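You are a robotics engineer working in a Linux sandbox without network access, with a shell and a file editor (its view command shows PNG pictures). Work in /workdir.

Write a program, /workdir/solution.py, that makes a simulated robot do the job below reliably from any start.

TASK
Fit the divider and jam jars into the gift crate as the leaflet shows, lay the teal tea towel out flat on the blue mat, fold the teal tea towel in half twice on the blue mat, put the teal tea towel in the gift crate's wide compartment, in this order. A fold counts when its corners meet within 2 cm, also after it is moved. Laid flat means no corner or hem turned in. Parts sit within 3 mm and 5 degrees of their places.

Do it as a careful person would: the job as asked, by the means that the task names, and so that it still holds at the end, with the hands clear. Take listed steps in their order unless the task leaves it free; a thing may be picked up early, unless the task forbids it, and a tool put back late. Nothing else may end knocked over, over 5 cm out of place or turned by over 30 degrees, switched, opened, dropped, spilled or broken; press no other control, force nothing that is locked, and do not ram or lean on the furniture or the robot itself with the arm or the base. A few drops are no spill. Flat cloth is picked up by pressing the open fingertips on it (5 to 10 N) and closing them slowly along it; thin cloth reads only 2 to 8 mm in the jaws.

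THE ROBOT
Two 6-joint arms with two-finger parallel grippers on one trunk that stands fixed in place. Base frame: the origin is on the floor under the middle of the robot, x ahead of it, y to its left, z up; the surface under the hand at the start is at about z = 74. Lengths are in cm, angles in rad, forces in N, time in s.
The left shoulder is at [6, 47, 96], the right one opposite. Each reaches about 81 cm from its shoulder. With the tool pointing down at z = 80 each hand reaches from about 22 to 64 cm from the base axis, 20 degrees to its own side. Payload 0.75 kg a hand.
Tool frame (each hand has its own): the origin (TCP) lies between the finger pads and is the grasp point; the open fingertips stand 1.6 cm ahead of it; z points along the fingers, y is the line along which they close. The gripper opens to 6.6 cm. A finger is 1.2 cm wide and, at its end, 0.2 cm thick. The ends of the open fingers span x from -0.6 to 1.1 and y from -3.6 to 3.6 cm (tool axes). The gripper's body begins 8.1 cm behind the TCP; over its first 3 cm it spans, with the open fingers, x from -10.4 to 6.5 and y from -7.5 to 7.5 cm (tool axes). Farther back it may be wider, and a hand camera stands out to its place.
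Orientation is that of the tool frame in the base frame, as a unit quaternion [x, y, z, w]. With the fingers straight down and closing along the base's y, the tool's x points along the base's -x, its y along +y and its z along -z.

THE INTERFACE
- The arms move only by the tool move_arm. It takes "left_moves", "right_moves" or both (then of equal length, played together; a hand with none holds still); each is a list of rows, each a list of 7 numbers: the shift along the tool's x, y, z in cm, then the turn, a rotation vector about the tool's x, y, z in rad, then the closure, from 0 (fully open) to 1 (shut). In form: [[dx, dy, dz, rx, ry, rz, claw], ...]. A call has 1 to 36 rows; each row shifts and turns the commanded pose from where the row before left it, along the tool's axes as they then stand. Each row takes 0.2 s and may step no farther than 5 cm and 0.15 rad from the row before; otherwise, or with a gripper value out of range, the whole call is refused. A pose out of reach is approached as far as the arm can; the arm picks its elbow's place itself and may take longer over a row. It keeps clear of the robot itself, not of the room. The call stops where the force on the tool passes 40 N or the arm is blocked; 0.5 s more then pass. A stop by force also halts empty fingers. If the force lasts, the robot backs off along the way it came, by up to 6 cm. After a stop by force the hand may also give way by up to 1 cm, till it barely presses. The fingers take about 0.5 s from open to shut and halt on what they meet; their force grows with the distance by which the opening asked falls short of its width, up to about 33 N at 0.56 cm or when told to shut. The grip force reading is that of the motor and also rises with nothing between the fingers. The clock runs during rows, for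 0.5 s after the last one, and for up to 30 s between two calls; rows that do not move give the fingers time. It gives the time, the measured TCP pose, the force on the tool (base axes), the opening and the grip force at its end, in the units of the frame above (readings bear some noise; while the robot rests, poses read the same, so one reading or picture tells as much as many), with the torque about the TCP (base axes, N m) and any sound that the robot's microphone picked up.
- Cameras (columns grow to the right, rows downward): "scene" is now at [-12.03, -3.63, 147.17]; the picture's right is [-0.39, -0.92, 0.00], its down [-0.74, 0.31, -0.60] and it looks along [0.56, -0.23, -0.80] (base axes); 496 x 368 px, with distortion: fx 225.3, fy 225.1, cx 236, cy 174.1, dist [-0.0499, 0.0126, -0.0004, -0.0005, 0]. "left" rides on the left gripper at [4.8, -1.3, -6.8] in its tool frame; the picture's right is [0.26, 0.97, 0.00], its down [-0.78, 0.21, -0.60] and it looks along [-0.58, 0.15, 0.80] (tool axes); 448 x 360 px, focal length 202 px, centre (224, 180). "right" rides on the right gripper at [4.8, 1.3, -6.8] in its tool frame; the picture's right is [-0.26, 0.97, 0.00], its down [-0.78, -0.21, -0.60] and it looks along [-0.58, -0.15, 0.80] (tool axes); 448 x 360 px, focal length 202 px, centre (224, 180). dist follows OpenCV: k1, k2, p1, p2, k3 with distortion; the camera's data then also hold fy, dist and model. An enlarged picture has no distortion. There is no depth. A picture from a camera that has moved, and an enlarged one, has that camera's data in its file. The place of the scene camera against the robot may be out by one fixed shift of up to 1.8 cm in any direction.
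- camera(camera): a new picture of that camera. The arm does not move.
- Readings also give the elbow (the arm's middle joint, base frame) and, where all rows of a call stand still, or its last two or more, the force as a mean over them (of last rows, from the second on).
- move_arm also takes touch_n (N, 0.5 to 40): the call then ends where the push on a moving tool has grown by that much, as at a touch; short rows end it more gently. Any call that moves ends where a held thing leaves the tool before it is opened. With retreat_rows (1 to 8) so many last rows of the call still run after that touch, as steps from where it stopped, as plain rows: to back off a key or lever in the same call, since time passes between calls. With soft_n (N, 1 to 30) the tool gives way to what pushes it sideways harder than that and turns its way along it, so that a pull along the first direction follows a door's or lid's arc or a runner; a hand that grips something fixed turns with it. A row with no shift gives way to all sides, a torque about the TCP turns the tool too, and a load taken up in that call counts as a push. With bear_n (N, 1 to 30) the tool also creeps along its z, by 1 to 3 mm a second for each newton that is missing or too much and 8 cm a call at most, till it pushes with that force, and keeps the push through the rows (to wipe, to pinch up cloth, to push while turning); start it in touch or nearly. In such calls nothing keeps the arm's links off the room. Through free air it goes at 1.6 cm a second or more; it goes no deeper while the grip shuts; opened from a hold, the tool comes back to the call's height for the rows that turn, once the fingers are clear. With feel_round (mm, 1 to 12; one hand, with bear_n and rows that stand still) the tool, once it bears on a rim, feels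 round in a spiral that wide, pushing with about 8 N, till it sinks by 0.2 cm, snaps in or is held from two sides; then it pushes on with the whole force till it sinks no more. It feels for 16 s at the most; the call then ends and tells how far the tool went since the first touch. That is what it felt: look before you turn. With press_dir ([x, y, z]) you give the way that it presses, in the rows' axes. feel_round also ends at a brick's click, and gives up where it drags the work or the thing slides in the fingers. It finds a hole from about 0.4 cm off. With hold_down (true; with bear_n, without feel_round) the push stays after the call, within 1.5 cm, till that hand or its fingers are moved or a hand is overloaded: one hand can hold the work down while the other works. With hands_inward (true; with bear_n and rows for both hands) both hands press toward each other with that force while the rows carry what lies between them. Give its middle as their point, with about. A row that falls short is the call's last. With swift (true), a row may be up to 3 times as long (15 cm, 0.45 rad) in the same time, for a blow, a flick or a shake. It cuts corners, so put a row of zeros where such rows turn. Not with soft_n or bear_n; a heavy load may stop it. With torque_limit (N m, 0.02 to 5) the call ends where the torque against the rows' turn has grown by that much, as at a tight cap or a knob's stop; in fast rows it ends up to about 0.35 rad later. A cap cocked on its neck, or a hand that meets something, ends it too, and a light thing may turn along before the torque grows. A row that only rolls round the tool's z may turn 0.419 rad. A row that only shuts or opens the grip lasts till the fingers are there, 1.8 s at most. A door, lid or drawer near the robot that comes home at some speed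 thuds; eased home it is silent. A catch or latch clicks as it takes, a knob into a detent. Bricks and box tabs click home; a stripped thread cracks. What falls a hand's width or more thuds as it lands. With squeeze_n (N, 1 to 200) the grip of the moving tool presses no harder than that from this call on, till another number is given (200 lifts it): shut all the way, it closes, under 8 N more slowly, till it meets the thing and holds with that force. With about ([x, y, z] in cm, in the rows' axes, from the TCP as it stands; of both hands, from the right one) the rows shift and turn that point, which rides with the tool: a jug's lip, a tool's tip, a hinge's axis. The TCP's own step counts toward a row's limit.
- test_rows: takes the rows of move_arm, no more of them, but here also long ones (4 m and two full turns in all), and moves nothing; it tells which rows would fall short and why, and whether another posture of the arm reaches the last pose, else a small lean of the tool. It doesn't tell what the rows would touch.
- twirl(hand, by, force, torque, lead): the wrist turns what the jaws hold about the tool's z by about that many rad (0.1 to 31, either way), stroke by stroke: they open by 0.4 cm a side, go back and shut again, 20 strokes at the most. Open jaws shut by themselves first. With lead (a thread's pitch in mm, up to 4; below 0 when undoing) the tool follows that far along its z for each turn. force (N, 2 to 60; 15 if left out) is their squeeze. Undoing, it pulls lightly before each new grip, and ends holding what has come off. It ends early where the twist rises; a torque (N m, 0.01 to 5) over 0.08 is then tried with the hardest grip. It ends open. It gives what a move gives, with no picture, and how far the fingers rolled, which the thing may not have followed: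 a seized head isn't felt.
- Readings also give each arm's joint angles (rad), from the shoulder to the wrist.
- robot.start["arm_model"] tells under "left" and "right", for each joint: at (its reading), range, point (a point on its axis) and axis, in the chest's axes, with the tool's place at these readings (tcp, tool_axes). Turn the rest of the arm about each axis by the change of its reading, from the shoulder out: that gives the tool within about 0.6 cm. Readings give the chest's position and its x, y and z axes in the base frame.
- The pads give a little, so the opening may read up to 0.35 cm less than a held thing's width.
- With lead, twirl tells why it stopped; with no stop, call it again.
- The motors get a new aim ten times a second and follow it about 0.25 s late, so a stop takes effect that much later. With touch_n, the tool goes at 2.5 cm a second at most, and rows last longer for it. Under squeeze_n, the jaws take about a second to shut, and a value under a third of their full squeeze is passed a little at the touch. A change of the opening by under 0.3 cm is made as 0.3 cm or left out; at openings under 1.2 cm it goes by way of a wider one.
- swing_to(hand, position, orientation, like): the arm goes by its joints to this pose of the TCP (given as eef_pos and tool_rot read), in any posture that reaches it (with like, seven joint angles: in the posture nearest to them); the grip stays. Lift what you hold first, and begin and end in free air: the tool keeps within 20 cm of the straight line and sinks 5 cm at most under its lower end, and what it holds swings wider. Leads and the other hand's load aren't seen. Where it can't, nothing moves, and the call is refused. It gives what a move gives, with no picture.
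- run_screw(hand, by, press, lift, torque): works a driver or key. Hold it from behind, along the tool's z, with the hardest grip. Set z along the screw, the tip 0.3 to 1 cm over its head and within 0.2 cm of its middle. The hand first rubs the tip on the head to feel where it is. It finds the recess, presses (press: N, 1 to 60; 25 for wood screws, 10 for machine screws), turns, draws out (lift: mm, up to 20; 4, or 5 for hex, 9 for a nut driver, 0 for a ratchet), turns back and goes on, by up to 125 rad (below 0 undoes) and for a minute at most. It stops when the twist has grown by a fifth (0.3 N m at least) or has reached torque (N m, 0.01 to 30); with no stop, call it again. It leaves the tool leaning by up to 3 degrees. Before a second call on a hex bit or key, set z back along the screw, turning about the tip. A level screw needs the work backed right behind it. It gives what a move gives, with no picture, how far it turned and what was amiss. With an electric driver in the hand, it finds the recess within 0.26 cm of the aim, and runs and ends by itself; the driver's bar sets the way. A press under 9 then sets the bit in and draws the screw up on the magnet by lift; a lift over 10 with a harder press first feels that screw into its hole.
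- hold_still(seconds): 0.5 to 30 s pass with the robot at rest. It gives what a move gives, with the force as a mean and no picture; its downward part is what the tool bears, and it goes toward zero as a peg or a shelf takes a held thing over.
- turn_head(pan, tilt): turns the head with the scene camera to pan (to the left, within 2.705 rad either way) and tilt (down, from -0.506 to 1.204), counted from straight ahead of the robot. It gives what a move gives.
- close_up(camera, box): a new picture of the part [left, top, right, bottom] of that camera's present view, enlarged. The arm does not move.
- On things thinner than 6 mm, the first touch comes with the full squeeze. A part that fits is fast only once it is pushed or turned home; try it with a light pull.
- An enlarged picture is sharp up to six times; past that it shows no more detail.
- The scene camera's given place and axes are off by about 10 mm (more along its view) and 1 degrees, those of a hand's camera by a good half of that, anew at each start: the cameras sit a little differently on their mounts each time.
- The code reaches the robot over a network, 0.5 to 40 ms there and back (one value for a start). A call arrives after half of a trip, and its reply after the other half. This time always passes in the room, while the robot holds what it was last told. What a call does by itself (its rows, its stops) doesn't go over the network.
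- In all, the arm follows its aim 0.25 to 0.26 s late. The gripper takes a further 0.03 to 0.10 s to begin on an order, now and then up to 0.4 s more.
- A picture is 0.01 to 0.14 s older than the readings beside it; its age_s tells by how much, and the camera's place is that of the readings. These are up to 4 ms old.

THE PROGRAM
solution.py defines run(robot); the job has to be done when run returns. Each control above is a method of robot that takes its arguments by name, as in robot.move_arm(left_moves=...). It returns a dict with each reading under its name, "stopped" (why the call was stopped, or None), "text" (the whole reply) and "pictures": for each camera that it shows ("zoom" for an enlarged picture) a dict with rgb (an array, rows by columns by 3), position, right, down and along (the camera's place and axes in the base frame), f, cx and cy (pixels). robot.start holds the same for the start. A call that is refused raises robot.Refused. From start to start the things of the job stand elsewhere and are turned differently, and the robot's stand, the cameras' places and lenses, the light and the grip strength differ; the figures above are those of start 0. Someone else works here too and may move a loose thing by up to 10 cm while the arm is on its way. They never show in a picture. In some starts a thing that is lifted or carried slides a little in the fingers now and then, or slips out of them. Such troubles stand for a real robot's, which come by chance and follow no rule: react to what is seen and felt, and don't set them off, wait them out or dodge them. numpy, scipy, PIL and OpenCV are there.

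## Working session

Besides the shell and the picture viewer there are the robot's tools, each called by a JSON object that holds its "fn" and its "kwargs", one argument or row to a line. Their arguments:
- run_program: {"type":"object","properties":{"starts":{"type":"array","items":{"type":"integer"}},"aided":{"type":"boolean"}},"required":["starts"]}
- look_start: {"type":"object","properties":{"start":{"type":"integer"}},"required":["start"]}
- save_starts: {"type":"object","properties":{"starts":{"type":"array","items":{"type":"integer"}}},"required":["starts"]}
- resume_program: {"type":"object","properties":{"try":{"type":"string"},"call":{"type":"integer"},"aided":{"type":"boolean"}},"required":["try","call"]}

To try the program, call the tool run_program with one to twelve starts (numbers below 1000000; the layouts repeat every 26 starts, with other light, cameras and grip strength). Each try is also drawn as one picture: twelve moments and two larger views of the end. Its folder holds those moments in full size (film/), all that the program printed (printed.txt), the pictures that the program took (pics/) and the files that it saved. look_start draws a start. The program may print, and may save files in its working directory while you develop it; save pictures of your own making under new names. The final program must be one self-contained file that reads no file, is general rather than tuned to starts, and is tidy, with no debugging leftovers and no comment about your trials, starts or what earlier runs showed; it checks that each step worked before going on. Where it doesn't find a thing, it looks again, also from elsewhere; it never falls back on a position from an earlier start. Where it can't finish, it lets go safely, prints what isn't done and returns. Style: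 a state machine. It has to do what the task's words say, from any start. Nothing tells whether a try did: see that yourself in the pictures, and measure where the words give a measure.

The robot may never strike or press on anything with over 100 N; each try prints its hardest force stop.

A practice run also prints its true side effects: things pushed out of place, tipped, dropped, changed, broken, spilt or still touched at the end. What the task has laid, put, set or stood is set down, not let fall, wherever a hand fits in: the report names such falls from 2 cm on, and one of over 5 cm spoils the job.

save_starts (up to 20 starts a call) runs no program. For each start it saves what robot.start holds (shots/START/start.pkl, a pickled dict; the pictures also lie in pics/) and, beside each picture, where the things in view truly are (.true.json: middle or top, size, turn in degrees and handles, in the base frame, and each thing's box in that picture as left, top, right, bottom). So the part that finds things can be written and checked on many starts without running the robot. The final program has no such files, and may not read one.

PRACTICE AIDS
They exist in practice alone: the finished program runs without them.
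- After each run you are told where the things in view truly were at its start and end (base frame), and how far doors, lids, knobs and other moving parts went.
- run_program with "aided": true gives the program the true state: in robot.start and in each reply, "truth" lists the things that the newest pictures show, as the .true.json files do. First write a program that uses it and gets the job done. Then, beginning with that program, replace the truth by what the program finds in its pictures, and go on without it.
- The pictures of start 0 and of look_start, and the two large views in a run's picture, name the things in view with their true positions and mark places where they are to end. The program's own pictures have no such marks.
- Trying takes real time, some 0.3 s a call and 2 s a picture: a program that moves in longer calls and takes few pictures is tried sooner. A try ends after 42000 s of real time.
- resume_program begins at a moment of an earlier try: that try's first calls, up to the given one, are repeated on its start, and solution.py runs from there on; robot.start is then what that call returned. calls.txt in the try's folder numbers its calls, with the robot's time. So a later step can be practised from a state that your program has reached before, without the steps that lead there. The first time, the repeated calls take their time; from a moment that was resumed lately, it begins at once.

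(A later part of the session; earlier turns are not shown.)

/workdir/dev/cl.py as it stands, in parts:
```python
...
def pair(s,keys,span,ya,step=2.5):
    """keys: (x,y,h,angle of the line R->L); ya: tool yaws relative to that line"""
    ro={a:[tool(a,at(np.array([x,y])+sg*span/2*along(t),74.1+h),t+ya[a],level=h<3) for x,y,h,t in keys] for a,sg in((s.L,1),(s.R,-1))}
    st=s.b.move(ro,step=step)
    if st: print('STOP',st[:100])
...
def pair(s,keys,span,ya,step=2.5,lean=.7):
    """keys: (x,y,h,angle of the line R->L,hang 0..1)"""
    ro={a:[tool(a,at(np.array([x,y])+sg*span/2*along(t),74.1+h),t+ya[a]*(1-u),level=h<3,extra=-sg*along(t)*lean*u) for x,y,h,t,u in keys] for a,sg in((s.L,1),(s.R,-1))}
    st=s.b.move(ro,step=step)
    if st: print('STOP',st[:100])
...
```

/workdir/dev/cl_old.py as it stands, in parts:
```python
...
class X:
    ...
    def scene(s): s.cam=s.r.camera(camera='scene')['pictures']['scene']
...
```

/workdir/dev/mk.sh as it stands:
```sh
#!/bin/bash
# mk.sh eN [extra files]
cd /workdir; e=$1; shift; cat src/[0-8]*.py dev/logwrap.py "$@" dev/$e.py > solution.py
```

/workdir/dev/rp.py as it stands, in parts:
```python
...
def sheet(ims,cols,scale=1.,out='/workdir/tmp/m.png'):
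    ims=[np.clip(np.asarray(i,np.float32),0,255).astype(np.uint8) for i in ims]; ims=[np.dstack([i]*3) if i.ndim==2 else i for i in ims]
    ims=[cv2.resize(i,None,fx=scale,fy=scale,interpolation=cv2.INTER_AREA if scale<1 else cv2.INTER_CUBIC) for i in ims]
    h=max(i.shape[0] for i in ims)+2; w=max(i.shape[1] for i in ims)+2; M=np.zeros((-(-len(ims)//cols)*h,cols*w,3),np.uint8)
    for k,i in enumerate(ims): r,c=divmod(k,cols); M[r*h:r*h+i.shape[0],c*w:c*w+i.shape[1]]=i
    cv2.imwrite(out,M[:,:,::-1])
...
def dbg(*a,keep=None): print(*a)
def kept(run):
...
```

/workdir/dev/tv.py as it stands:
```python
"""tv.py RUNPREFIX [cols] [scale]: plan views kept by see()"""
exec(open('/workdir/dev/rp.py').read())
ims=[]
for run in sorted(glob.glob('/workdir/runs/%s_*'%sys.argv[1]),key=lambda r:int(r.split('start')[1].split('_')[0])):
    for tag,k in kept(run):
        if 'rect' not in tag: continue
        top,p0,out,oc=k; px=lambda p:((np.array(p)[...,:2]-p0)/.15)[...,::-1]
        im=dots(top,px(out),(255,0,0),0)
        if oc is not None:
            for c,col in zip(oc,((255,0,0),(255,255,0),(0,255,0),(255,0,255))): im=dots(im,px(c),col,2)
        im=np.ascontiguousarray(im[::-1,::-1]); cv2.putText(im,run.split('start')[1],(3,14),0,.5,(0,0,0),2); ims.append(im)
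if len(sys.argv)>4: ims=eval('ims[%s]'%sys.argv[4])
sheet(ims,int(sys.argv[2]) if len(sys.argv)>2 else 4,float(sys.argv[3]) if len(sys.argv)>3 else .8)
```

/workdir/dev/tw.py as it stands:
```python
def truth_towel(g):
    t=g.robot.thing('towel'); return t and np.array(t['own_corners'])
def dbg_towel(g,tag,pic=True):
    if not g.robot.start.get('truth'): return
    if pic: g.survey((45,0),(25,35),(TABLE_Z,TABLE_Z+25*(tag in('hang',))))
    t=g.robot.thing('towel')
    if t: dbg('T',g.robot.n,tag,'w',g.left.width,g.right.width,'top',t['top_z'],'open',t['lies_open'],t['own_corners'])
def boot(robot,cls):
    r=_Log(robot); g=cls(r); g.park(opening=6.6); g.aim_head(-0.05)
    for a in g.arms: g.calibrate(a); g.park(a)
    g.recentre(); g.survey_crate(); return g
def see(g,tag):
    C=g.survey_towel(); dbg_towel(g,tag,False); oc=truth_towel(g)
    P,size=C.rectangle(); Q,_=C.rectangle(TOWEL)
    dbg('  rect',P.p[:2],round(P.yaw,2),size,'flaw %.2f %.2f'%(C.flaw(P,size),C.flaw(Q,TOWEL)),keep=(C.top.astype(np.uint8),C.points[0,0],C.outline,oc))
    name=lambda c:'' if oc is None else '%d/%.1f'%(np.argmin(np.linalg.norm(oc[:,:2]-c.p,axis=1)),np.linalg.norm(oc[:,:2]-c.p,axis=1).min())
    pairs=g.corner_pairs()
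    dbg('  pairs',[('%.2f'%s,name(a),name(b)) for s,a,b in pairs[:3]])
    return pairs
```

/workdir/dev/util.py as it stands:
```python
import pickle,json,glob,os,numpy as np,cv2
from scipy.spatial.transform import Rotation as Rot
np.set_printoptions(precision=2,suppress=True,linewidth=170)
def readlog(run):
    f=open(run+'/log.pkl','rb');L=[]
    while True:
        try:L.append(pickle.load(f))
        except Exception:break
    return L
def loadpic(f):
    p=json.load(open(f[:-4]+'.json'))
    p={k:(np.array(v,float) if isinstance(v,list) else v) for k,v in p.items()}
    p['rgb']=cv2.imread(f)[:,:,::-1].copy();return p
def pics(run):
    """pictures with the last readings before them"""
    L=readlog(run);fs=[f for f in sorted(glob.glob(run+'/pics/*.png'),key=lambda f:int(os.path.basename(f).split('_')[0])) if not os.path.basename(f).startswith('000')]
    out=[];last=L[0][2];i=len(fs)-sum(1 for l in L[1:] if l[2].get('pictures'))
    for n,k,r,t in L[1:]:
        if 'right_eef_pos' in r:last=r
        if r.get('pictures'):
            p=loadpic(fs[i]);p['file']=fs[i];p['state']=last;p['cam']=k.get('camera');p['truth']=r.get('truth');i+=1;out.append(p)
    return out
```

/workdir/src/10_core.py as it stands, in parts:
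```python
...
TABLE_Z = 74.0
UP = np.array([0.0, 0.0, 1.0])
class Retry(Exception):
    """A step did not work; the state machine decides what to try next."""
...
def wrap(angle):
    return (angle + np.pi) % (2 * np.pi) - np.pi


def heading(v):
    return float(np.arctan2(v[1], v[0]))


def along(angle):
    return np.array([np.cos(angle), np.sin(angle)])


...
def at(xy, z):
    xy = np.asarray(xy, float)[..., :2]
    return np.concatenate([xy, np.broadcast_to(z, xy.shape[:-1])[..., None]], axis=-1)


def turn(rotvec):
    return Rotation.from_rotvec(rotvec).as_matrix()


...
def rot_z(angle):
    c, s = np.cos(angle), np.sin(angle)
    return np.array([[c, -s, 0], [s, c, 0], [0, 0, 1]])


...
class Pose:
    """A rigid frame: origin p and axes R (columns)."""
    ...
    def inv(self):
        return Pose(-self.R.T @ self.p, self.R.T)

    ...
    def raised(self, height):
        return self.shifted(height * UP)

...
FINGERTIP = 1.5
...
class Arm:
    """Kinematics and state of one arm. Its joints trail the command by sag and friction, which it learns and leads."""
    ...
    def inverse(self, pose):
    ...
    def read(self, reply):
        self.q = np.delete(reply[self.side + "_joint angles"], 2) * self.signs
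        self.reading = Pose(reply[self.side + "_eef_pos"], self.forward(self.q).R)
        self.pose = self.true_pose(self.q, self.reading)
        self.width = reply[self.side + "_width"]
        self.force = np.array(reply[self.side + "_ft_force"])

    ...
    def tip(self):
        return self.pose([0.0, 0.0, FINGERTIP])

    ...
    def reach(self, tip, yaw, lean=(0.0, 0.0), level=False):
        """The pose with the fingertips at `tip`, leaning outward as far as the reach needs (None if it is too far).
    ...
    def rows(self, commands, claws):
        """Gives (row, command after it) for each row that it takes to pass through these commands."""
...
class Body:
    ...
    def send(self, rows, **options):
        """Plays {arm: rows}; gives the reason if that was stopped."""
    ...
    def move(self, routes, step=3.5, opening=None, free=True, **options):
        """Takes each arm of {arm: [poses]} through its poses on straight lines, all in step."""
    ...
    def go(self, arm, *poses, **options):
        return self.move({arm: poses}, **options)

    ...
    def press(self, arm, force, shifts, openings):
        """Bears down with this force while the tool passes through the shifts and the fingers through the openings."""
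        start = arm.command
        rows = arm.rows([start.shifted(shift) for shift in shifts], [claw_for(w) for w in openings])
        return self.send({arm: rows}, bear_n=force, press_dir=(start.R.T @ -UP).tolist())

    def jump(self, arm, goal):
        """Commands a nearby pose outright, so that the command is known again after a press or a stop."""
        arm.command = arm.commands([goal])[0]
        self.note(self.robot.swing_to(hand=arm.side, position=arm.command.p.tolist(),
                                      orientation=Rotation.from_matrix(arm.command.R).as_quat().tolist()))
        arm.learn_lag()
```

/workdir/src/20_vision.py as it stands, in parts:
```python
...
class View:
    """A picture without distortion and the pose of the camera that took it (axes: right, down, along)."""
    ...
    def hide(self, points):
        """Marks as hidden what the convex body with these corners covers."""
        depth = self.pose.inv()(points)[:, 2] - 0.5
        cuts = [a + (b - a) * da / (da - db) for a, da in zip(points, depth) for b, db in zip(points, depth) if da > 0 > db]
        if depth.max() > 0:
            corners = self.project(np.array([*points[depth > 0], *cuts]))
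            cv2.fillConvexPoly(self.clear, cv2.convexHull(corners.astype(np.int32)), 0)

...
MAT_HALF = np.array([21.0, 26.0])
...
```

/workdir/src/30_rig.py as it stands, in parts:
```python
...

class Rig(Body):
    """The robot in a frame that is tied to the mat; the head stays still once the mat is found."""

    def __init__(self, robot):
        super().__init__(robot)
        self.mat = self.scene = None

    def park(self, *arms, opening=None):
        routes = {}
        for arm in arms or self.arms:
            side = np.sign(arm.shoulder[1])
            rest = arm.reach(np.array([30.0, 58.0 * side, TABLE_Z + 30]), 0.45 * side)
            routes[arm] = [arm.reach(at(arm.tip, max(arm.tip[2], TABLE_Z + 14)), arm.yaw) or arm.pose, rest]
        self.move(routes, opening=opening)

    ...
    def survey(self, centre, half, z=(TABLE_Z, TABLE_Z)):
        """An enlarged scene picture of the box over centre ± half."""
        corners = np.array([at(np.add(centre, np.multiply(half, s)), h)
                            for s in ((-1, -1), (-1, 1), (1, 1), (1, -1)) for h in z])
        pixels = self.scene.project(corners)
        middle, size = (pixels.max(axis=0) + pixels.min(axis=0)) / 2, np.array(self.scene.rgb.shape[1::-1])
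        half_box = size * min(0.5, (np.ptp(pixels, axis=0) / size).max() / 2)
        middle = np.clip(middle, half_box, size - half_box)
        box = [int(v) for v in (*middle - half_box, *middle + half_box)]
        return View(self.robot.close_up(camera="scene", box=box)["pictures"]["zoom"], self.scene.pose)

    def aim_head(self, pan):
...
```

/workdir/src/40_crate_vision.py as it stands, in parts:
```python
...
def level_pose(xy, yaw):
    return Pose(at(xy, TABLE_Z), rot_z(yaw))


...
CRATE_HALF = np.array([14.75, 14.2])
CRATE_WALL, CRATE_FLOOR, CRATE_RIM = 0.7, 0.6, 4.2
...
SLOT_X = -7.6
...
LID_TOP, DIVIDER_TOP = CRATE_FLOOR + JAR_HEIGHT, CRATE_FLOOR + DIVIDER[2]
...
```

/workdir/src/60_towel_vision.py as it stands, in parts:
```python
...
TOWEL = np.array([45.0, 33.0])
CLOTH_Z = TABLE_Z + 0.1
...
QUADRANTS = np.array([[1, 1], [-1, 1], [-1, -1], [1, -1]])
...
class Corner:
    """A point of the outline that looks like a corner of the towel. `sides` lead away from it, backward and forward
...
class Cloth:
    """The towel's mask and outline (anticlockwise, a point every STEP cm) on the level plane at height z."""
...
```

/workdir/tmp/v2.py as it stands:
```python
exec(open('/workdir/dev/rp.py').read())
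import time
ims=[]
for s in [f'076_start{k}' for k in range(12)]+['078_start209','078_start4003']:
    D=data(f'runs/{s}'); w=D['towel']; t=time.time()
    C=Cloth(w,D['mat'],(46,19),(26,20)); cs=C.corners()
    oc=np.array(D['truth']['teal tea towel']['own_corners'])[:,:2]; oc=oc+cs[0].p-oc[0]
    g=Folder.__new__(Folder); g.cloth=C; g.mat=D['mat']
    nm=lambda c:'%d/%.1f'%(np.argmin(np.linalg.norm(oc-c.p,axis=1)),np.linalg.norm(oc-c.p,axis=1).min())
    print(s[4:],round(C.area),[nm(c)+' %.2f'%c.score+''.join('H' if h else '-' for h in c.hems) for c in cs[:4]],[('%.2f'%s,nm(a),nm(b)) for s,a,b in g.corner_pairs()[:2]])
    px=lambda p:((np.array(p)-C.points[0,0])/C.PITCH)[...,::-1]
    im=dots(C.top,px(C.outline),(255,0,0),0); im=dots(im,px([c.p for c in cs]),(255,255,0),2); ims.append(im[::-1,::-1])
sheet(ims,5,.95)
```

View /workdir/tmp/m.png

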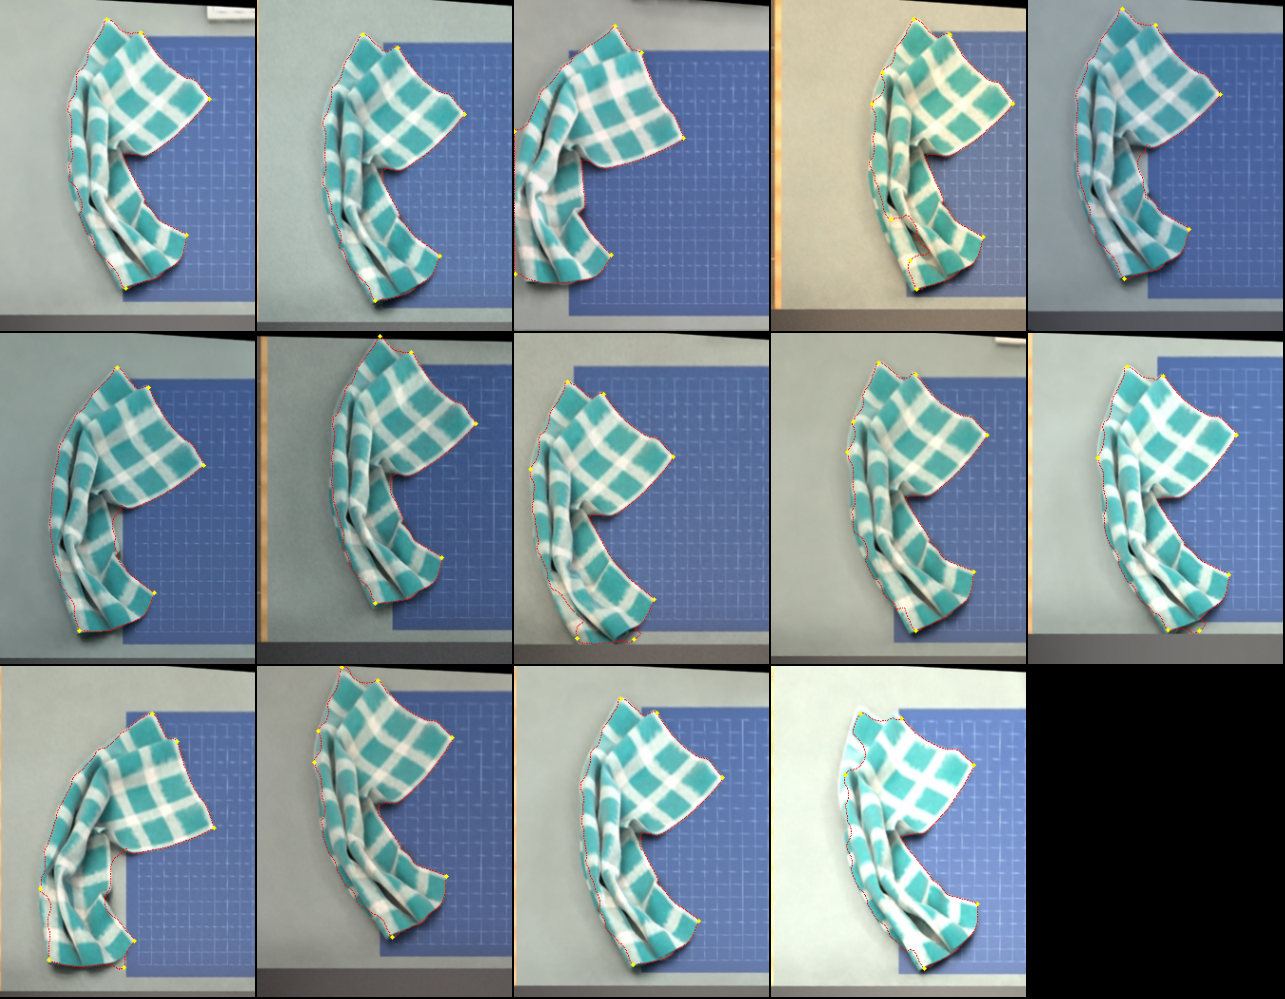

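```bash
cd /workdir && python3 - <<'EOF'
p='src/30_rig.py'; s=open(p).read()
s=s.replace('''        return View(self.robot.close_up(camera="scene", box=box)["pictures"]["zoom"], self.scene.pose)
''','''        view = View(self.robot.close_up(camera="scene", box=box)["pictures"]["zoom"], self.scene.pose)
        view.hide(np.array([[x, y, TRUNK_TOP] for x in (0, TRUNK_FRONT) for y in (-65, 65)]))
        return view
''')
s=s.replace('''

class Rig(Body):''','''
TRUNK_FRONT, TRUNK_TOP = 18.3, 83.5


class Rig(Body):''')
open(p,'w').write(s)
EOF
cat > src/70_folder.py <<'EOF'


# ---------------------------------------------------------------- handling the towel

HAND_BODY = np.array([[x, side * y, -8.1] for x, y in ((-10.4, 4), (-3, 7.5), (3, 7.5), (6.5, 4)) for side in (-1, 0, 1)])
CORNER_BITE = 4.0
EMPTY = 0.07


def lean_of(pose):
    return float(np.arccos(np.clip(-pose.R[2, 2], -1, 1)))


class CornerGrip:
    """A way to pinch a corner: the fingers close along `inward` and meet `offset` from its tip."""

    def __init__(self, arm, corner, askew, side):
        self.arm, self.tip = arm, corner.p
        self.inward = along(heading(corner.inward) + askew)
        self.offset = (1.4 + 0.6 * abs(askew)) * corner.inward + CORNER_BITE * self.inward
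        self.yaw = heading(self.inward) + side * np.pi / 2
        self.cost = 0.25 * abs(askew)

    def spot(self, tip, spin):
        return tip + rot_z(spin)[:2, :2] @ self.offset


class Folder(Packer):
    """Spreads and folds the towel. Heights are those of the fingertips over the mat."""

    def __init__(self, robot):
        super().__init__(robot)
        self.cloth = None

    # -- looking

    def survey_towel(self):
        self.park()
        centre, half = np.array([47.0, -5.0]), np.array([30.0, 60.0])
        for _ in range(2):
            self.cloth = Cloth(self.survey(centre, half), self.mat, centre, half)
            low, high = self.cloth.outline.min(axis=0), self.cloth.outline.max(axis=0)
            centre, half = (low + high) / 2, (high - low) / 2 + 6
        return self.cloth

    # -- poses

    def is_clear(self, pose):
        """Whether the gripper's body stays off the trunk, the crate with its jars, and the leaflet behind the mat."""
        body = pose(HAND_BODY)
        x, y, height = (self.crate.inv()(body)).T
        crate_top = np.where(x < SLOT_X + 2, LID_TOP, CRATE_RIM)
        return not np.any((body[:, 0] < TRUNK_FRONT + 1) & (body[:, 2] < TRUNK_TOP + 0.8)
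                          | (body[:, 0] > self.mat[0] + MAT_HALF[0] + 0.4 * height) & (body[:, 1] < self.mat[1] + 20)
                          | (np.abs(x) < CRATE_HALF[0] + 1) & (np.abs(y) < CRATE_HALF[1] + 1) & (height < crate_top + 0.8))

    def tool(self, arm, xy, height, yaw, lean=(0.0, 0.0), level=False):
        pose = arm.reach(at(xy, CLOTH_Z + height), yaw, np.array(lean), level)
        if pose is None or not self.is_clear(pose):
            raise Retry("the towel is out of reach")
        return pose

    def held_corner(self, grip, tip, height, spin):
        """The tool's pose with the pinched corner's tip over `tip`, turned by `spin` from how it lay."""
        return self.tool(grip.arm, grip.spot(tip, spin), height, grip.yaw + spin, level=height < 1)

    def corner_grip(self, arm, corner, stops):
        """The grip that leans the least in pinching the corner and taking it through stops (tip, height, spin)."""
        stops, options = [(corner.p, 0, 0), *stops], []
        for askew, side in itertools.product((0, -0.4, 0.4, -0.75, 0.75), (-1, 1)):
            grip = CornerGrip(arm, corner, askew, side)
            try:
                poses = [self.held_corner(grip, *stop) for stop in stops]
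            except Retry:
                continue
            rolls = np.array([arm.inverse(pose)[5] for pose in poses])
            if lean_of(poses[0]) < 0.45 and np.all(np.abs(np.diff(rolls + [spin for *_, spin in stops])) < np.pi):
                grip.cost += lean_of(poses[0]) + 0.5 * lean_of(poses[-1]) + 0.01 * np.abs(rolls).max()
                options.append(grip)
        return min(options, key=lambda grip: grip.cost, default=None)

    # -- gripping

    def hover(self, arm, pose, opening):
        self.go(arm, pose.raised(9), pose.raised(3), opening=opening)
        self.go(arm, pose.raised(0.9), step=1.0)

    def close_on(self, arm, pose_at, opening, force):
        """Presses the open fingertips on the cloth and shuts them slowly; pose_at gives the pose for each opening."""
        self.hover(arm, pose_at(opening), opening)
        openings = opening * np.r_[np.ones(7), np.linspace(1, 0, 15)[1:], 0, 0]
        first, start = pose_at(opening), arm.command
        commands = [Pose(start.p + pose.p - first.p, pose.R @ first.R.T @ start.R) for pose in map(pose_at, openings)]
        self.send({arm: arm.rows(commands, map(claw_for, openings))}, bear_n=force, press_dir=(start.R.T @ -UP).tolist())
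        dbg('pinch', arm.side, arm.width, arm.pose.p - pose_at(0).p, 'lean %.2f' % lean_of(first))  # DBG
        self.jump(arm, pose_at(0).raised(1.5))
        self.check_cloth(arm)

    def pinch(self, arm, spot, inward, yaw, opening, force, rise):
        """The inner fingertip stays at `spot`, `rise` higher than the outer one, which sweeps the cloth toward it."""
        meeting = self.tool(arm, spot, 0, yaw, level=True)

        def pose_at(width):
            roll = np.arcsin(rise / max(width, 2.0))
            R = turn(np.cross(at(inward, 0), UP) * roll) @ meeting.R
            return Pose(at(spot - inward * width / 2, CLOTH_Z + width / 2 * np.sin(roll)) - FINGERTIP * R[:, 2], R)

        self.close_on(arm, pose_at, opening, force)

    def pinch_corner(self, grip):
        self.pinch(grip.arm, grip.spot(grip.tip, 0), grip.inward, grip.yaw, CORNER_BITE, 5, 0.05)

    def check_cloth(self, *arms):
        if min(arm.width for arm in arms) < EMPTY:
            raise Retry("the towel is not in the fingers")

    def draw(self, routes, step):
        """Moves the hands that hold the towel."""
        stopped = self.move(routes, step=step)
        self.check_cloth(*routes)
        if stopped:
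            raise Retry("the towel was held back")

    def smooth_out(self, grip, spin):
        """Opens the fingers on the mat so that the outer one strokes the pinched pleat flat."""
        shares = np.r_[np.zeros(4), np.linspace(0, 1, 11)[1:], 1]
        opening, outward = CORNER_BITE + 0.5, -along(heading(grip.inward) + spin)
        self.press(grip.arm, 3, np.outer(shares, at(outward, 0)) * opening / 2, opening * shares)
        self.jump(grip.arm, grip.arm.pose.raised(4))

    # -- spreading

    def drag_corner(self, arm, corner, goal):
        """Draws a corner over the mat so that its tip comes to lie at `goal`."""
        spin = wrap(heading(corner.p - goal) - heading(corner.inward))
        stops = [(corner.p + t * (goal - corner.p), height, spin * min(1, 2 * t))
                 for t, height in ((0.1, 4), (0.5, 5), (0.9, 3), (1, 0.6))]
        grip = self.corner_grip(arm, corner, stops)
        if grip is None:
            raise Retry("the towel is out of reach")
        self.pinch_corner(grip)
        self.draw({arm: [self.held_corner(grip, *stop) for stop in stops]}, 2.5)
        self.smooth_out(grip, spin)

    def lay_plan(self, first, second, place, way):
        """Grips and stops for lifting the towel by two corners and laying it down along x (`way` is 1) or back."""
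        drop = TOWEL[1] - 3.8
        end = place[0] + way * TOWEL[1] / 2
        start = np.clip(end - way * (drop + 7), TRUNK_FRONT + 8, 53)
        chord, plan = heading(second.p - first.p), []
        for corner, side in ((first, -1), (second, 1)):
            spin = wrap(way * np.pi / 2 - chord) + wrap(chord + np.pi / 2 + side * np.pi / 4 - heading(corner.inward))
            y = place[1] + way * side * (TOWEL[0] / 2 + 0.2)
            lift = [(corner.p + t * ((start + 6 * way, y) - corner.p), height, t * spin)
                    for t, height in ((0.05, 8), (0.5, 24), (1, drop + 4))]
            lay = [((x, y), height, spin) for x, height in ((start, drop + 1), (start + 7 * way, drop - 2),
                                                            (end - way * drop / 2, drop / 2), (end - 2 * way, 2.5), (end, 0.6))]
            grip = self.corner_grip(self.left if way * side > 0 else self.right, corner, lift + lay)
            if grip is None:
                return None
            plan.append((grip, lift, lay))
        return plan

    def lay_out(self, plan):
        for grip, _, _ in plan:
            self.pinch_corner(grip)
        self.draw({grip.arm: [self.held_corner(grip, *stop) for stop in lift] for grip, lift, _ in plan}, 2.5)
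        dbg_towel(self, 'hang')  # DBG
        self.draw({grip.arm: [self.held_corner(grip, *stop) for stop in lay] for grip, _, lay in plan}, 1.5)
        dbg_towel(self, 'laid')  # DBG
        for grip, _, lay in plan:
            self.smooth_out(grip, lay[-1][2])

    def free_place(self):
        """Where the towel's middle is to lie, its long side along y: on the mat and clear of the crate."""
        corners = QUADRANTS * CRATE_HALF
        rim = self.crate(at(np.linspace(corners, np.roll(corners, 1, axis=0), 30).reshape(-1, 2), 0))
        x = min(46.0, self.mat[0] + 3)
        edge = rim[np.abs(rim[:, 0] - x) < TOWEL[1] / 2 + 2, 1].max(initial=-np.inf)
        return np.array([x, max(self.mat[1], edge + 2 + TOWEL[0] / 2)])

    def corner_pairs(self):
        """Pairs of corners that seem to share an edge, the likeliest first; the cloth lies to the left of that edge."""
        corners, pairs = self.cloth.corners(), []
        for first, second in itertools.permutations(corners, 2):
            run = {c: (c.index - first.index) % len(self.cloth.outline) * Cloth.STEP for c in corners}
            skipped = max([c.score for c in corners if 0 < run[c] < run[second]], default=0)
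            pairs.append((first.score + second.score + 0.1 * (first.hems[1] == second.hems[0]) - max(skipped - 0.4, 0)
                          - 0.03 * max(0, 30 - run[second], run[second] - 47) + 0.003 * run[second], first, second))
        return sorted(pairs, key=lambda pair: -pair[0])
EOF
cat > dev/e52.py <<'EOF'
def run(robot):
    g=boot(robot,Folder)
    try:
        _,a,b=see(g,'start')[0]
        g.drag_corner(g.left,a,np.array([31.,-5]))
        _,a,b=see(g,'dragged')[0]
        plan=g.lay_plan(a,b,g.free_place(),1); dbg('place',g.free_place(),plan and [round(p[0].cost,2) for p in plan])
        if not plan: return
        g.lay_out(plan)
        see(g,'flat')
    except Retry as e: print('RETRY',e); dbg('RETRY',e)
EOF
sed -i 's/    C=Cloth(w/    w.hide(np.array([[x, y, TRUNK_TOP] for x in (0, TRUNK_FRONT+1) for y in (-65, 65)])); C=Cloth(w/' tmp/v2.py; python3 tmp/v2.py | cut -c1-12,70-200
cat > tmp/t1.py <<'EOF'
exec(open('/workdir/dev/rp.py').read())
L=readlog('runs/092_start2')
g=Folder.__new__(Folder); g.left,g.right=Arm('left',L[0][2]),Arm('right',L[0][2]); g.mat=np.array([45,-7.]); g.crate=level_pose((49,-46),2.96)
def C(p,h): return Corner(0,np.array(p,float),np.array([along(h-.78),along(h+.78)]),1,(1,1))
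for a,b,w in((C((31,-5),1.4),C((62.6,2.8),2.3),1),(C((31,-5),1.4),C((59,4),2.1),1),(C((62,-26),2.36),C((62,18),-2.36),1),(C((29,18),-.78),C((29,-26),.78),-1)):
    p=g.lay_plan(a,b,g.free_place(),w); print(p and [(k[0].arm.side,round(k[0].cost,2),round(k[0].yaw,2),k[2][-1][2]) for k in p])
EOF
python3 tmp/t1.py; bash dev/mk.sh e52 dev/tw.py
```

```text
start0 538 [42--'] [('1.53', '3/0.0', '0/0.0'), ('1.18', '2/0.5', '0/0.0')]
start1 537 [44HH'] [('1.56', '3/0.1', '0/0.0'), ('1.15', '0/0.0', '1/3.4')]
start2 595 [33H-'] [('1.63', '3/0.1', '0/0.0'), ('1.28', '0/0.0', '1/3.5')]
start3 499 [48--'] [('1.49', '3/0.4', '0/0.0'), ('1.35', '2/5.0', '0/0.0')]
start4 545 [42HH'] [('1.49', '3/0.1', '0/0.0'), ('1.22', '2/0.3', '0/0.0')]
start5 550 [41HH'] [('1.56', '3/0.1', '0/0.0'), ('1.16', '0/0.0', '1/3.5')]
start6 541 [38H-'] [('1.52', '3/0.1', '0/0.0'), ('1.19', '2/1.0', '0/0.0')]
start7 531 [46HH'] [('1.68', '3/0.2', '0/0.0'), ('1.16', '1/14.2', '3/0.2')]
start8 538 [41--'] [('1.56', '3/0.1', '0/0.0'), ('1.28', '0/0.0', '1/14.1')]
start9 541 [.40-H'] [('1.55', '3/0.2', '0/0.0'), ('1.28', '0/0.0', '1/14.2')]
start10 565 .38--'] [('1.57', '3/0.1', '0/0.0'), ('1.21', '0/0.0', '1/3.2')]
start11 540 .42--'] [('1.54', '3/0.2', '0/0.0'), ('1.28', '0/0.0', '1/3.7')]
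start209 5340.46HH'] [('1.53', '3/0.2', '0/0.0'), ('1.13', '2/1.0', '0/0.0')]
start4003 51 0.46-H'] [('1.51', '3/0.1', '0/0.0'), ('1.38', '0/0.0', '1/9.9')]
None
[('right', np.float64(0.08), -0.17, 0.9561944901923445), ('left', np.float64(0.81), 2.92, 1.8269908169872418)]
[('right', np.float64(0.21), 0.79, -0.0038055098076545946), ('left', np.float64(0.46), -0.79, 0.0038055098076554827)]
[('left', np.float64(0.02), 0.79, -0.00539816339744803), ('right', np.float64(0.02), -0.79, 0.00539816339744803)]
```

{"fn": "run_program", "kwargs": {
  "starts": [0,2,10],
  "aided": true
}}

```text
start 0: the program ran to its end; ended at 98 s after 58 calls; force stops 0; side effects: none; picture: runs/093_start0/film.png
truly, at the start (base frame, cm): crate divider middle [51.5, -46.5, 77.0], turned 170.0 degrees; strawberry jam jar middle [39.1, -49.0, 78.0], turned 170.0 degrees; quince jam jar middle [44.8, -54.3, 78.0], turned 170.0 degrees; gooseberry jam jar middle [40.6, -40.1, 78.0], turned 170.0 degrees; rhubarb jam jar middle [47.7, -37.0, 78.0], turned 170.0 degrees; blackberry jam jar middle [46.2, -45.6, 78.0], turned 170.0 degrees; teal tea towel middle [45.3, 19.8, 75.5], its own corners [[56.1, 5.2, 74.1], [66.2, 19.0, 74.1], [25.9, 18.1, 74.1], [34.6, 8.8, 74.1]], 37% lying open; blue mat top [45.0, -7.0, 74.0], turned -90.0 degrees; gift crate's wide compartment top [45.5, -45.5, 74.6], turned 170.0 degrees; gift crate middle [49.0, -46.1, 76.1], turned 170.0 degrees
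truly, at the end (base frame, cm): crate divider middle [51.5, -46.5, 77.0], turned 170.0 degrees; strawberry jam jar middle [39.1, -49.0, 78.0], turned 170.0 degrees; quince jam jar middle [44.8, -54.3, 78.0], turned 170.0 degrees; gooseberry jam jar middle [40.6, -40.1, 78.0], turned 170.0 degrees; rhubarb jam jar middle [47.7, -37.0, 78.0], turned 170.0 degrees; blackberry jam jar middle [46.2, -45.6, 78.0], turned 170.0 degrees; teal tea towel middle [44.9, 14.8, 75.0], its own corners [[59.6, 3.7, 74.1], [65.5, 19.6, 74.1], [24.2, 18.2, 74.1], [30.6, -5.5, 74.1]], 57% lying open; blue mat top [45.0, -7.0, 74.0], turned -90.0 degrees; gift crate's wide compartment top [45.5, -45.5, 74.6], turned 170.0 degrees; gift crate middle [49.0, -46.1, 76.1], turned 170.0 degrees

start 2: the program ran to its end; ended at 147 s after 78 calls; force stops 0; side effects: none; picture: runs/093_start2/film.png
truly, at the start (base frame, cm): crate divider middle [50.6, -40.5, 77.0], turned -5.0 degrees; strawberry jam jar middle [62.7, -37.0, 78.0], turned -5.0 degrees; quince jam jar middle [56.6, -32.2, 78.0], turned -5.0 degrees; gooseberry jam jar middle [62.0, -45.9, 78.0], turned -5.0 degrees; rhubarb jam jar middle [55.2, -49.7, 78.0], turned -5.0 degrees; blackberry jam jar middle [55.9, -40.9, 78.0], turned -5.0 degrees; teal tea towel middle [47.5, 28.4, 75.5], its own corners [[52.0, 10.7, 74.1], [66.6, 19.8, 74.1], [28.9, 34.3, 74.1], [33.5, 22.2, 74.1]], 37% lying open; blue mat top [45.0, 3.0, 74.0], turned -90.0 degrees; gift crate's wide compartment top [56.7, -41.0, 74.6], turned -5.0 degrees; gift crate middle [53.1, -40.7, 76.1], turned -5.0 degrees
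truly, at the end (base frame, cm): crate divider middle [50.6, -40.5, 77.0], turned -5.0 degrees; strawberry jam jar middle [62.7, -37.0, 78.0], turned -5.0 degrees; quince jam jar middle [56.6, -32.2, 78.0], turned -5.0 degrees; gooseberry jam jar middle [62.0, -45.9, 78.0], turned -5.0 degrees; rhubarb jam jar middle [55.2, -49.7, 78.0], turned -5.0 degrees; blackberry jam jar middle [55.9, -40.9, 78.0], turned -5.0 degrees; teal tea towel middle [46.4, 3.2, 74.1], its own corners [[62.7, 26.2, 74.1], [29.9, 25.7, 74.1], [30.3, -19.3, 74.1], [63.3, -19.0, 74.1]], 98% lying open; blue mat top [45.0, 3.0, 74.0], turned -90.0 degrees; gift crate's wide compartment top [56.7, -41.0, 74.6], turned -5.0 degrees; gift crate middle [53.1, -40.7, 76.1], turned -5.0 degrees

start 10: the program ran to its end; ended at 97 s after 58 calls; force stops 0; side effects: none; picture: runs/093_start10/film.png
truly, at the start (base frame, cm): crate divider middle [47.2, -48.4, 77.0], turned 140.0 degrees; strawberry jam jar middle [35.3, -44.3, 78.0], turned 140.0 degrees; quince jam jar middle [37.5, -51.7, 78.0], turned 140.0 degrees; gooseberry jam jar middle [41.1, -37.4, 78.0], turned 140.0 degrees; rhubarb jam jar middle [48.8, -38.3, 78.0], turned 140.0 degrees; blackberry jam jar middle [43.2, -45.0, 78.0], turned 140.0 degrees; teal tea towel middle [44.0, 22.9, 75.5], its own corners [[47.5, 5.0, 74.1], [62.6, 13.2, 74.1], [25.8, 29.9, 74.1], [29.7, 17.5, 74.1]], 37% lying open; blue mat top [45.0, -7.0, 74.0], turned -90.0 degrees; gift crate's wide compartment top [42.6, -44.5, 74.6], turned 140.0 degrees; gift crate middle [45.3, -46.8, 76.1], turned 140.0 degrees
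truly, at the end (base frame, cm): crate divider middle [47.2, -48.4, 77.0], turned 140.0 degrees; strawberry jam jar middle [35.3, -44.3, 78.0], turned 140.0 degrees; quince jam jar middle [37.5, -51.7, 78.0], turned 140.0 degrees; gooseberry jam jar middle [41.1, -37.4, 78.0], turned 140.0 degrees; rhubarb jam jar middle [48.8, -38.3, 78.0], turned 140.0 degrees; blackberry jam jar middle [43.2, -45.0, 78.0], turned 140.0 degrees; teal tea towel middle [42.8, 15.5, 74.9], its own corners [[49.5, 2.9, 74.1], [62.1, 14.1, 74.1], [21.9, 27.5, 74.1], [31.0, 0.0, 74.1]], 57% lying open; blue mat top [45.0, -7.0, 74.0], turned -90.0 degrees; gift crate's wide compartment top [42.6, -44.5, 74.6], turned 140.0 degrees; gift crate middle [45.3, -46.8, 76.1], turned 140.0 degrees
```

```bash
cd /workdir; tail -n 22 runs/093_*/dbg.txt | cut -c1-200 | grep -v "^cal\|^crate"; python3 dev/tv.py 093 3
```

```text
==> runs/093_start0/dbg.txt <==
T 48 start w 6.59 6.59 top 79.4 open 0.37 [[56.1, 5.2, 74.1], [66.2, 19.0, 74.1], [25.9, 18.1, 74.1], [34.6, 8.8, 74.1]]
  rect [46.86 18.56] 3.09 [38.84 16.9 ] flaw 8.43 23.91
  pairs [('1.52', '3/0.3', '0/0.2'), ('1.19', '2/0.3', '0/0.2'), ('1.14', '0/0.2', '1/14.2')]
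pinch left 0.22 [ 0.38 -0.81  0.2 ] lean 0.01
T 58 dragged w 4.54 6.59 top 78.7 open 0.57 [[59.6, 3.7, 74.1], [65.5, 19.6, 74.1], [24.2, 18.2, 74.1], [30.6, -5.5, 74.1]]
  rect [45.06 14.43] 0.33 [42.08 25.57] flaw 8.01 14.15
  pairs [('1.80', '3/0.1', '0/0.2'), ('1.54', '0/0.2', '1/3.3'), ('1.33', '1/3.3', '2/0.3')]
place [46.   -5.14] None

==> runs/093_start10/dbg.txt <==
T 48 start w 6.6 6.6 top 79.3 open 0.37 [[47.5, 5.0, 74.1], [62.6, 13.2, 74.1], [25.8, 29.9, 74.1], [29.7, 17.5, 74.1]]
  rect [44.63 22.05] 2.78 [38.65 17.07] flaw 6.60 31.39
  pairs [('1.56', '3/0.5', '0/0.3'), ('1.33', '2/1.0', '0/0.3'), ('1.26', '0/0.3', '1/3.1')]
pinch left 0.24 [ 0.18 -0.8   0.14] lean 0.01
T 58 dragged w 4.5 6.6 top 78.8 open 0.57 [[49.5, 2.9, 74.1], [62.1, 14.1, 74.1], [21.9, 27.5, 74.1], [31.0, 0.0, 74.1]]
  rect [42.4  15.98] 0.01 [39.08 23.68] flaw 6.39 21.06
  pairs [('1.37', '2/1.2', '0/0.2'), ('1.33', '3/1.9', '0/0.2'), ('1.32', '1/3.5', '2/1.2')]
place [46.   -1.98] None

==> runs/093_start2/dbg.txt <==
T 48 start w 6.6 6.6 top 79.3 open 0.37 [[52.0, 10.7, 74.1], [66.6, 19.8, 74.1], [28.9, 34.3, 74.1], [33.5, 22.2, 74.1]]
  rect [48.52 27.79] 2.85 [38.65 17.08] flaw 7.63 37.05
  pairs [('1.61', '3/0.3', '0/0.3'), ('1.27', '0/0.3', '1/3.4'), ('1.10', '2/1.5', '0/0.3')]
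pinch left 0.24 [ 0.21 -0.69  0.22] lean 0.01
T 58 dragged w 4.45 6.6 top 78.8 open 0.67 [[60.1, 5.9, 74.1], [63.8, 22.8, 74.1], [20.9, 26.4, 74.1], [30.7, -5.1, 74.1]]
  rect [44.28 17.79] 0.14 [42.24 25.05] flaw 8.12 13.13
  pairs [('1.78', '3/0.2', '0/0.3'), ('1.54', '0/0.3', '1/3.5'), ('1.50', '2/1.7', '3/0.2')]
place [46.    3.03] [np.float64(0.16), np.float64(0.6)]
pinch right 0.24 [ 0.42 -0.3   0.08] lean 0.01
pinch left 0.24 [ 0.5  -1.63  0.27] lean 0.42
T 68 hang w 0.24 0.2 top 110.0 open 0.19 [[28.1, 23.8, 106.3], [22.7, 24.0, 80.5], [24.2, -18.0, 78.5], [28.9, -17.2, 105.2]]
T 71 laid w 0.24 0.2 top 76.9 open 0.95 [[58.9, 24.3, 74.1], [29.8, 26.3, 74.1], [29.2, -18.7, 74.1], [60.1, -17.4, 74.1]]
T 78 flat w 4.51 4.51 top 74.9 open 0.98 [[62.7, 26.2, 74.1], [29.9, 25.7, 74.1], [30.3, -19.3, 74.1], [63.3, -19.0, 74.1]]
  rect [46.32  3.24] 1.57 [45.17 33.3 ] flaw 0.63 0.80
  pairs [('1.86', '1/0.0', '2/0.2'), ('1.71', '2/0.2', '3/0.2'), ('1.70', '0/0.3', '1/0.0')]
```

View /workdir/tmp/m.png

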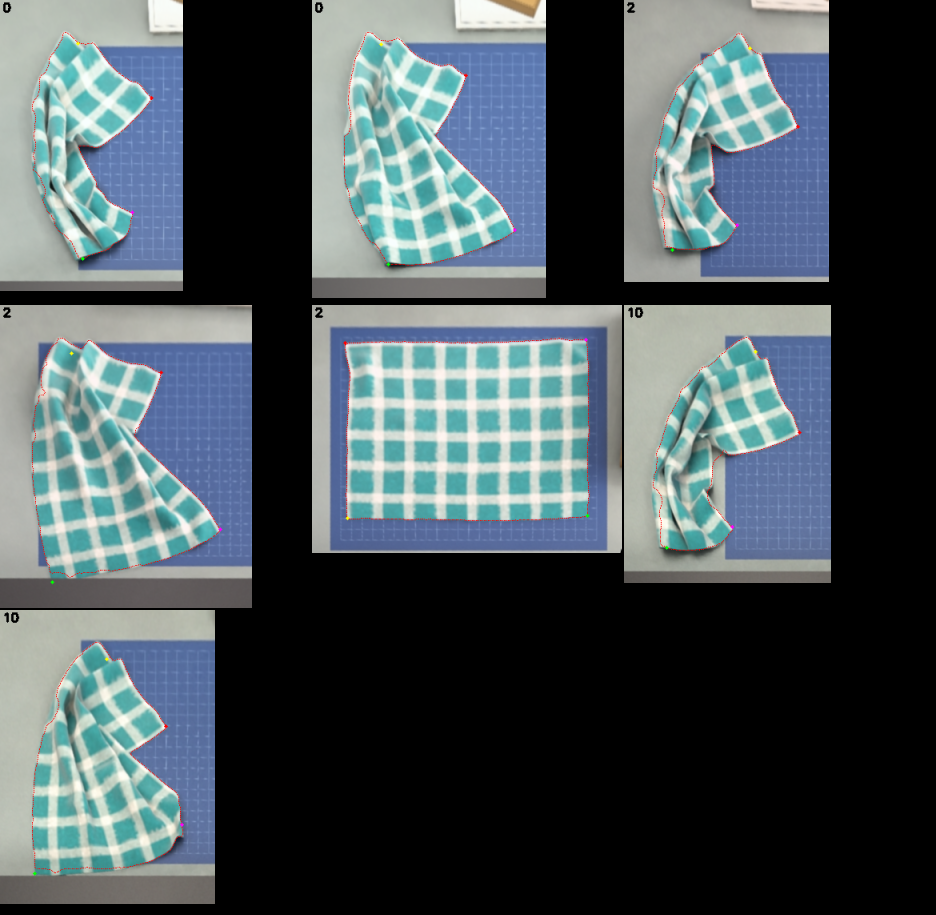

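```bash
cd /workdir && python3 - <<'EOF'
p='src/70_folder.py'; s=open(p).read()
s=s.replace("lean_of(poses[0]) < 0.45","lean_of(poses[0]) < 0.6")
s=s.replace('''        self.jump(arm, pose_at(0).raised(1.5))
''','''        self.jump(arm, pose_at(0).raised(1.5))
        dbg_hand(self, arm)  # DBG
''')
s=s.replace('''        self.press(grip.arm, 3, np.outer''','''        dbg_hand(self, grip.arm)  # DBG
        self.press(grip.arm, 3, np.outer''')
s=s.replace('''        self.jump(grip.arm, grip.arm.pose.raised(4))
''','''        self.jump(grip.arm, grip.arm.pose.raised(4))
        dbg_hand(self, grip.arm)  # DBG
''')
open(p,'w').write(s)
EOF
cat >> dev/tw.py <<'EOF'
def dbg_hand(g,arm,tag=''):
    if not g.robot.start.get('truth'): return
    v=g.survey(arm.tip[:2],(8,8),(TABLE_Z,arm.tip[2]+2)).rgb.astype(np.uint8)
    h=g.robot.close_up(camera=arm.side,box=[104,50,344,242])['pictures']['zoom']['rgb']
    dbg('  hand',tag,keep=(cv2.resize(v,(330,245)),cv2.resize(h,(305,245))))
EOF
cat > dev/hv.py <<'EOF'
"""hv.py RUNPREFIX [cols] [scale] [slice]: pictures kept by dbg_hand"""
exec(open('/workdir/dev/rp.py').read())
ims=[]
for run in sorted(glob.glob('/workdir/runs/%s*'%sys.argv[1])):
    row=[]
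    for tag,k in kept(run):
        if 'hand' not in tag: continue
        im=np.ascontiguousarray(np.hstack(k)); cv2.putText(im,run.split('start')[1]+' %d'%len(row)+tag[6:],(3,14),0,.5,(0,0,255),2); row.append(im)
    ims+=eval('row[%s]'%sys.argv[4]) if len(sys.argv)>4 else row
sheet(ims,int(sys.argv[2]) if len(sys.argv)>2 else 3,float(sys.argv[3]) if len(sys.argv)>3 else .7)
EOF
cat > dev/e52.py <<'EOF'
def run(robot):
    g=boot(robot,Folder)
    try:
        for k in range(3):
            _,a,b=see(g,'look')[0]
            plan=g.lay_plan(a,b,g.free_place(),1); dbg('place',g.free_place(),plan and [round(p[0].cost,2) for p in plan])
            if plan and plan[0][0].cost<.55: break
            g.drag_corner(g.left,a,np.array([31.,-2]))
        g.lay_out(plan)
        see(g,'flat')
    except Retry as e: print('RETRY',e); dbg('RETRY',e)
EOF
bash dev/mk.sh e52 dev/tw.py
```

```text
(no output)
```

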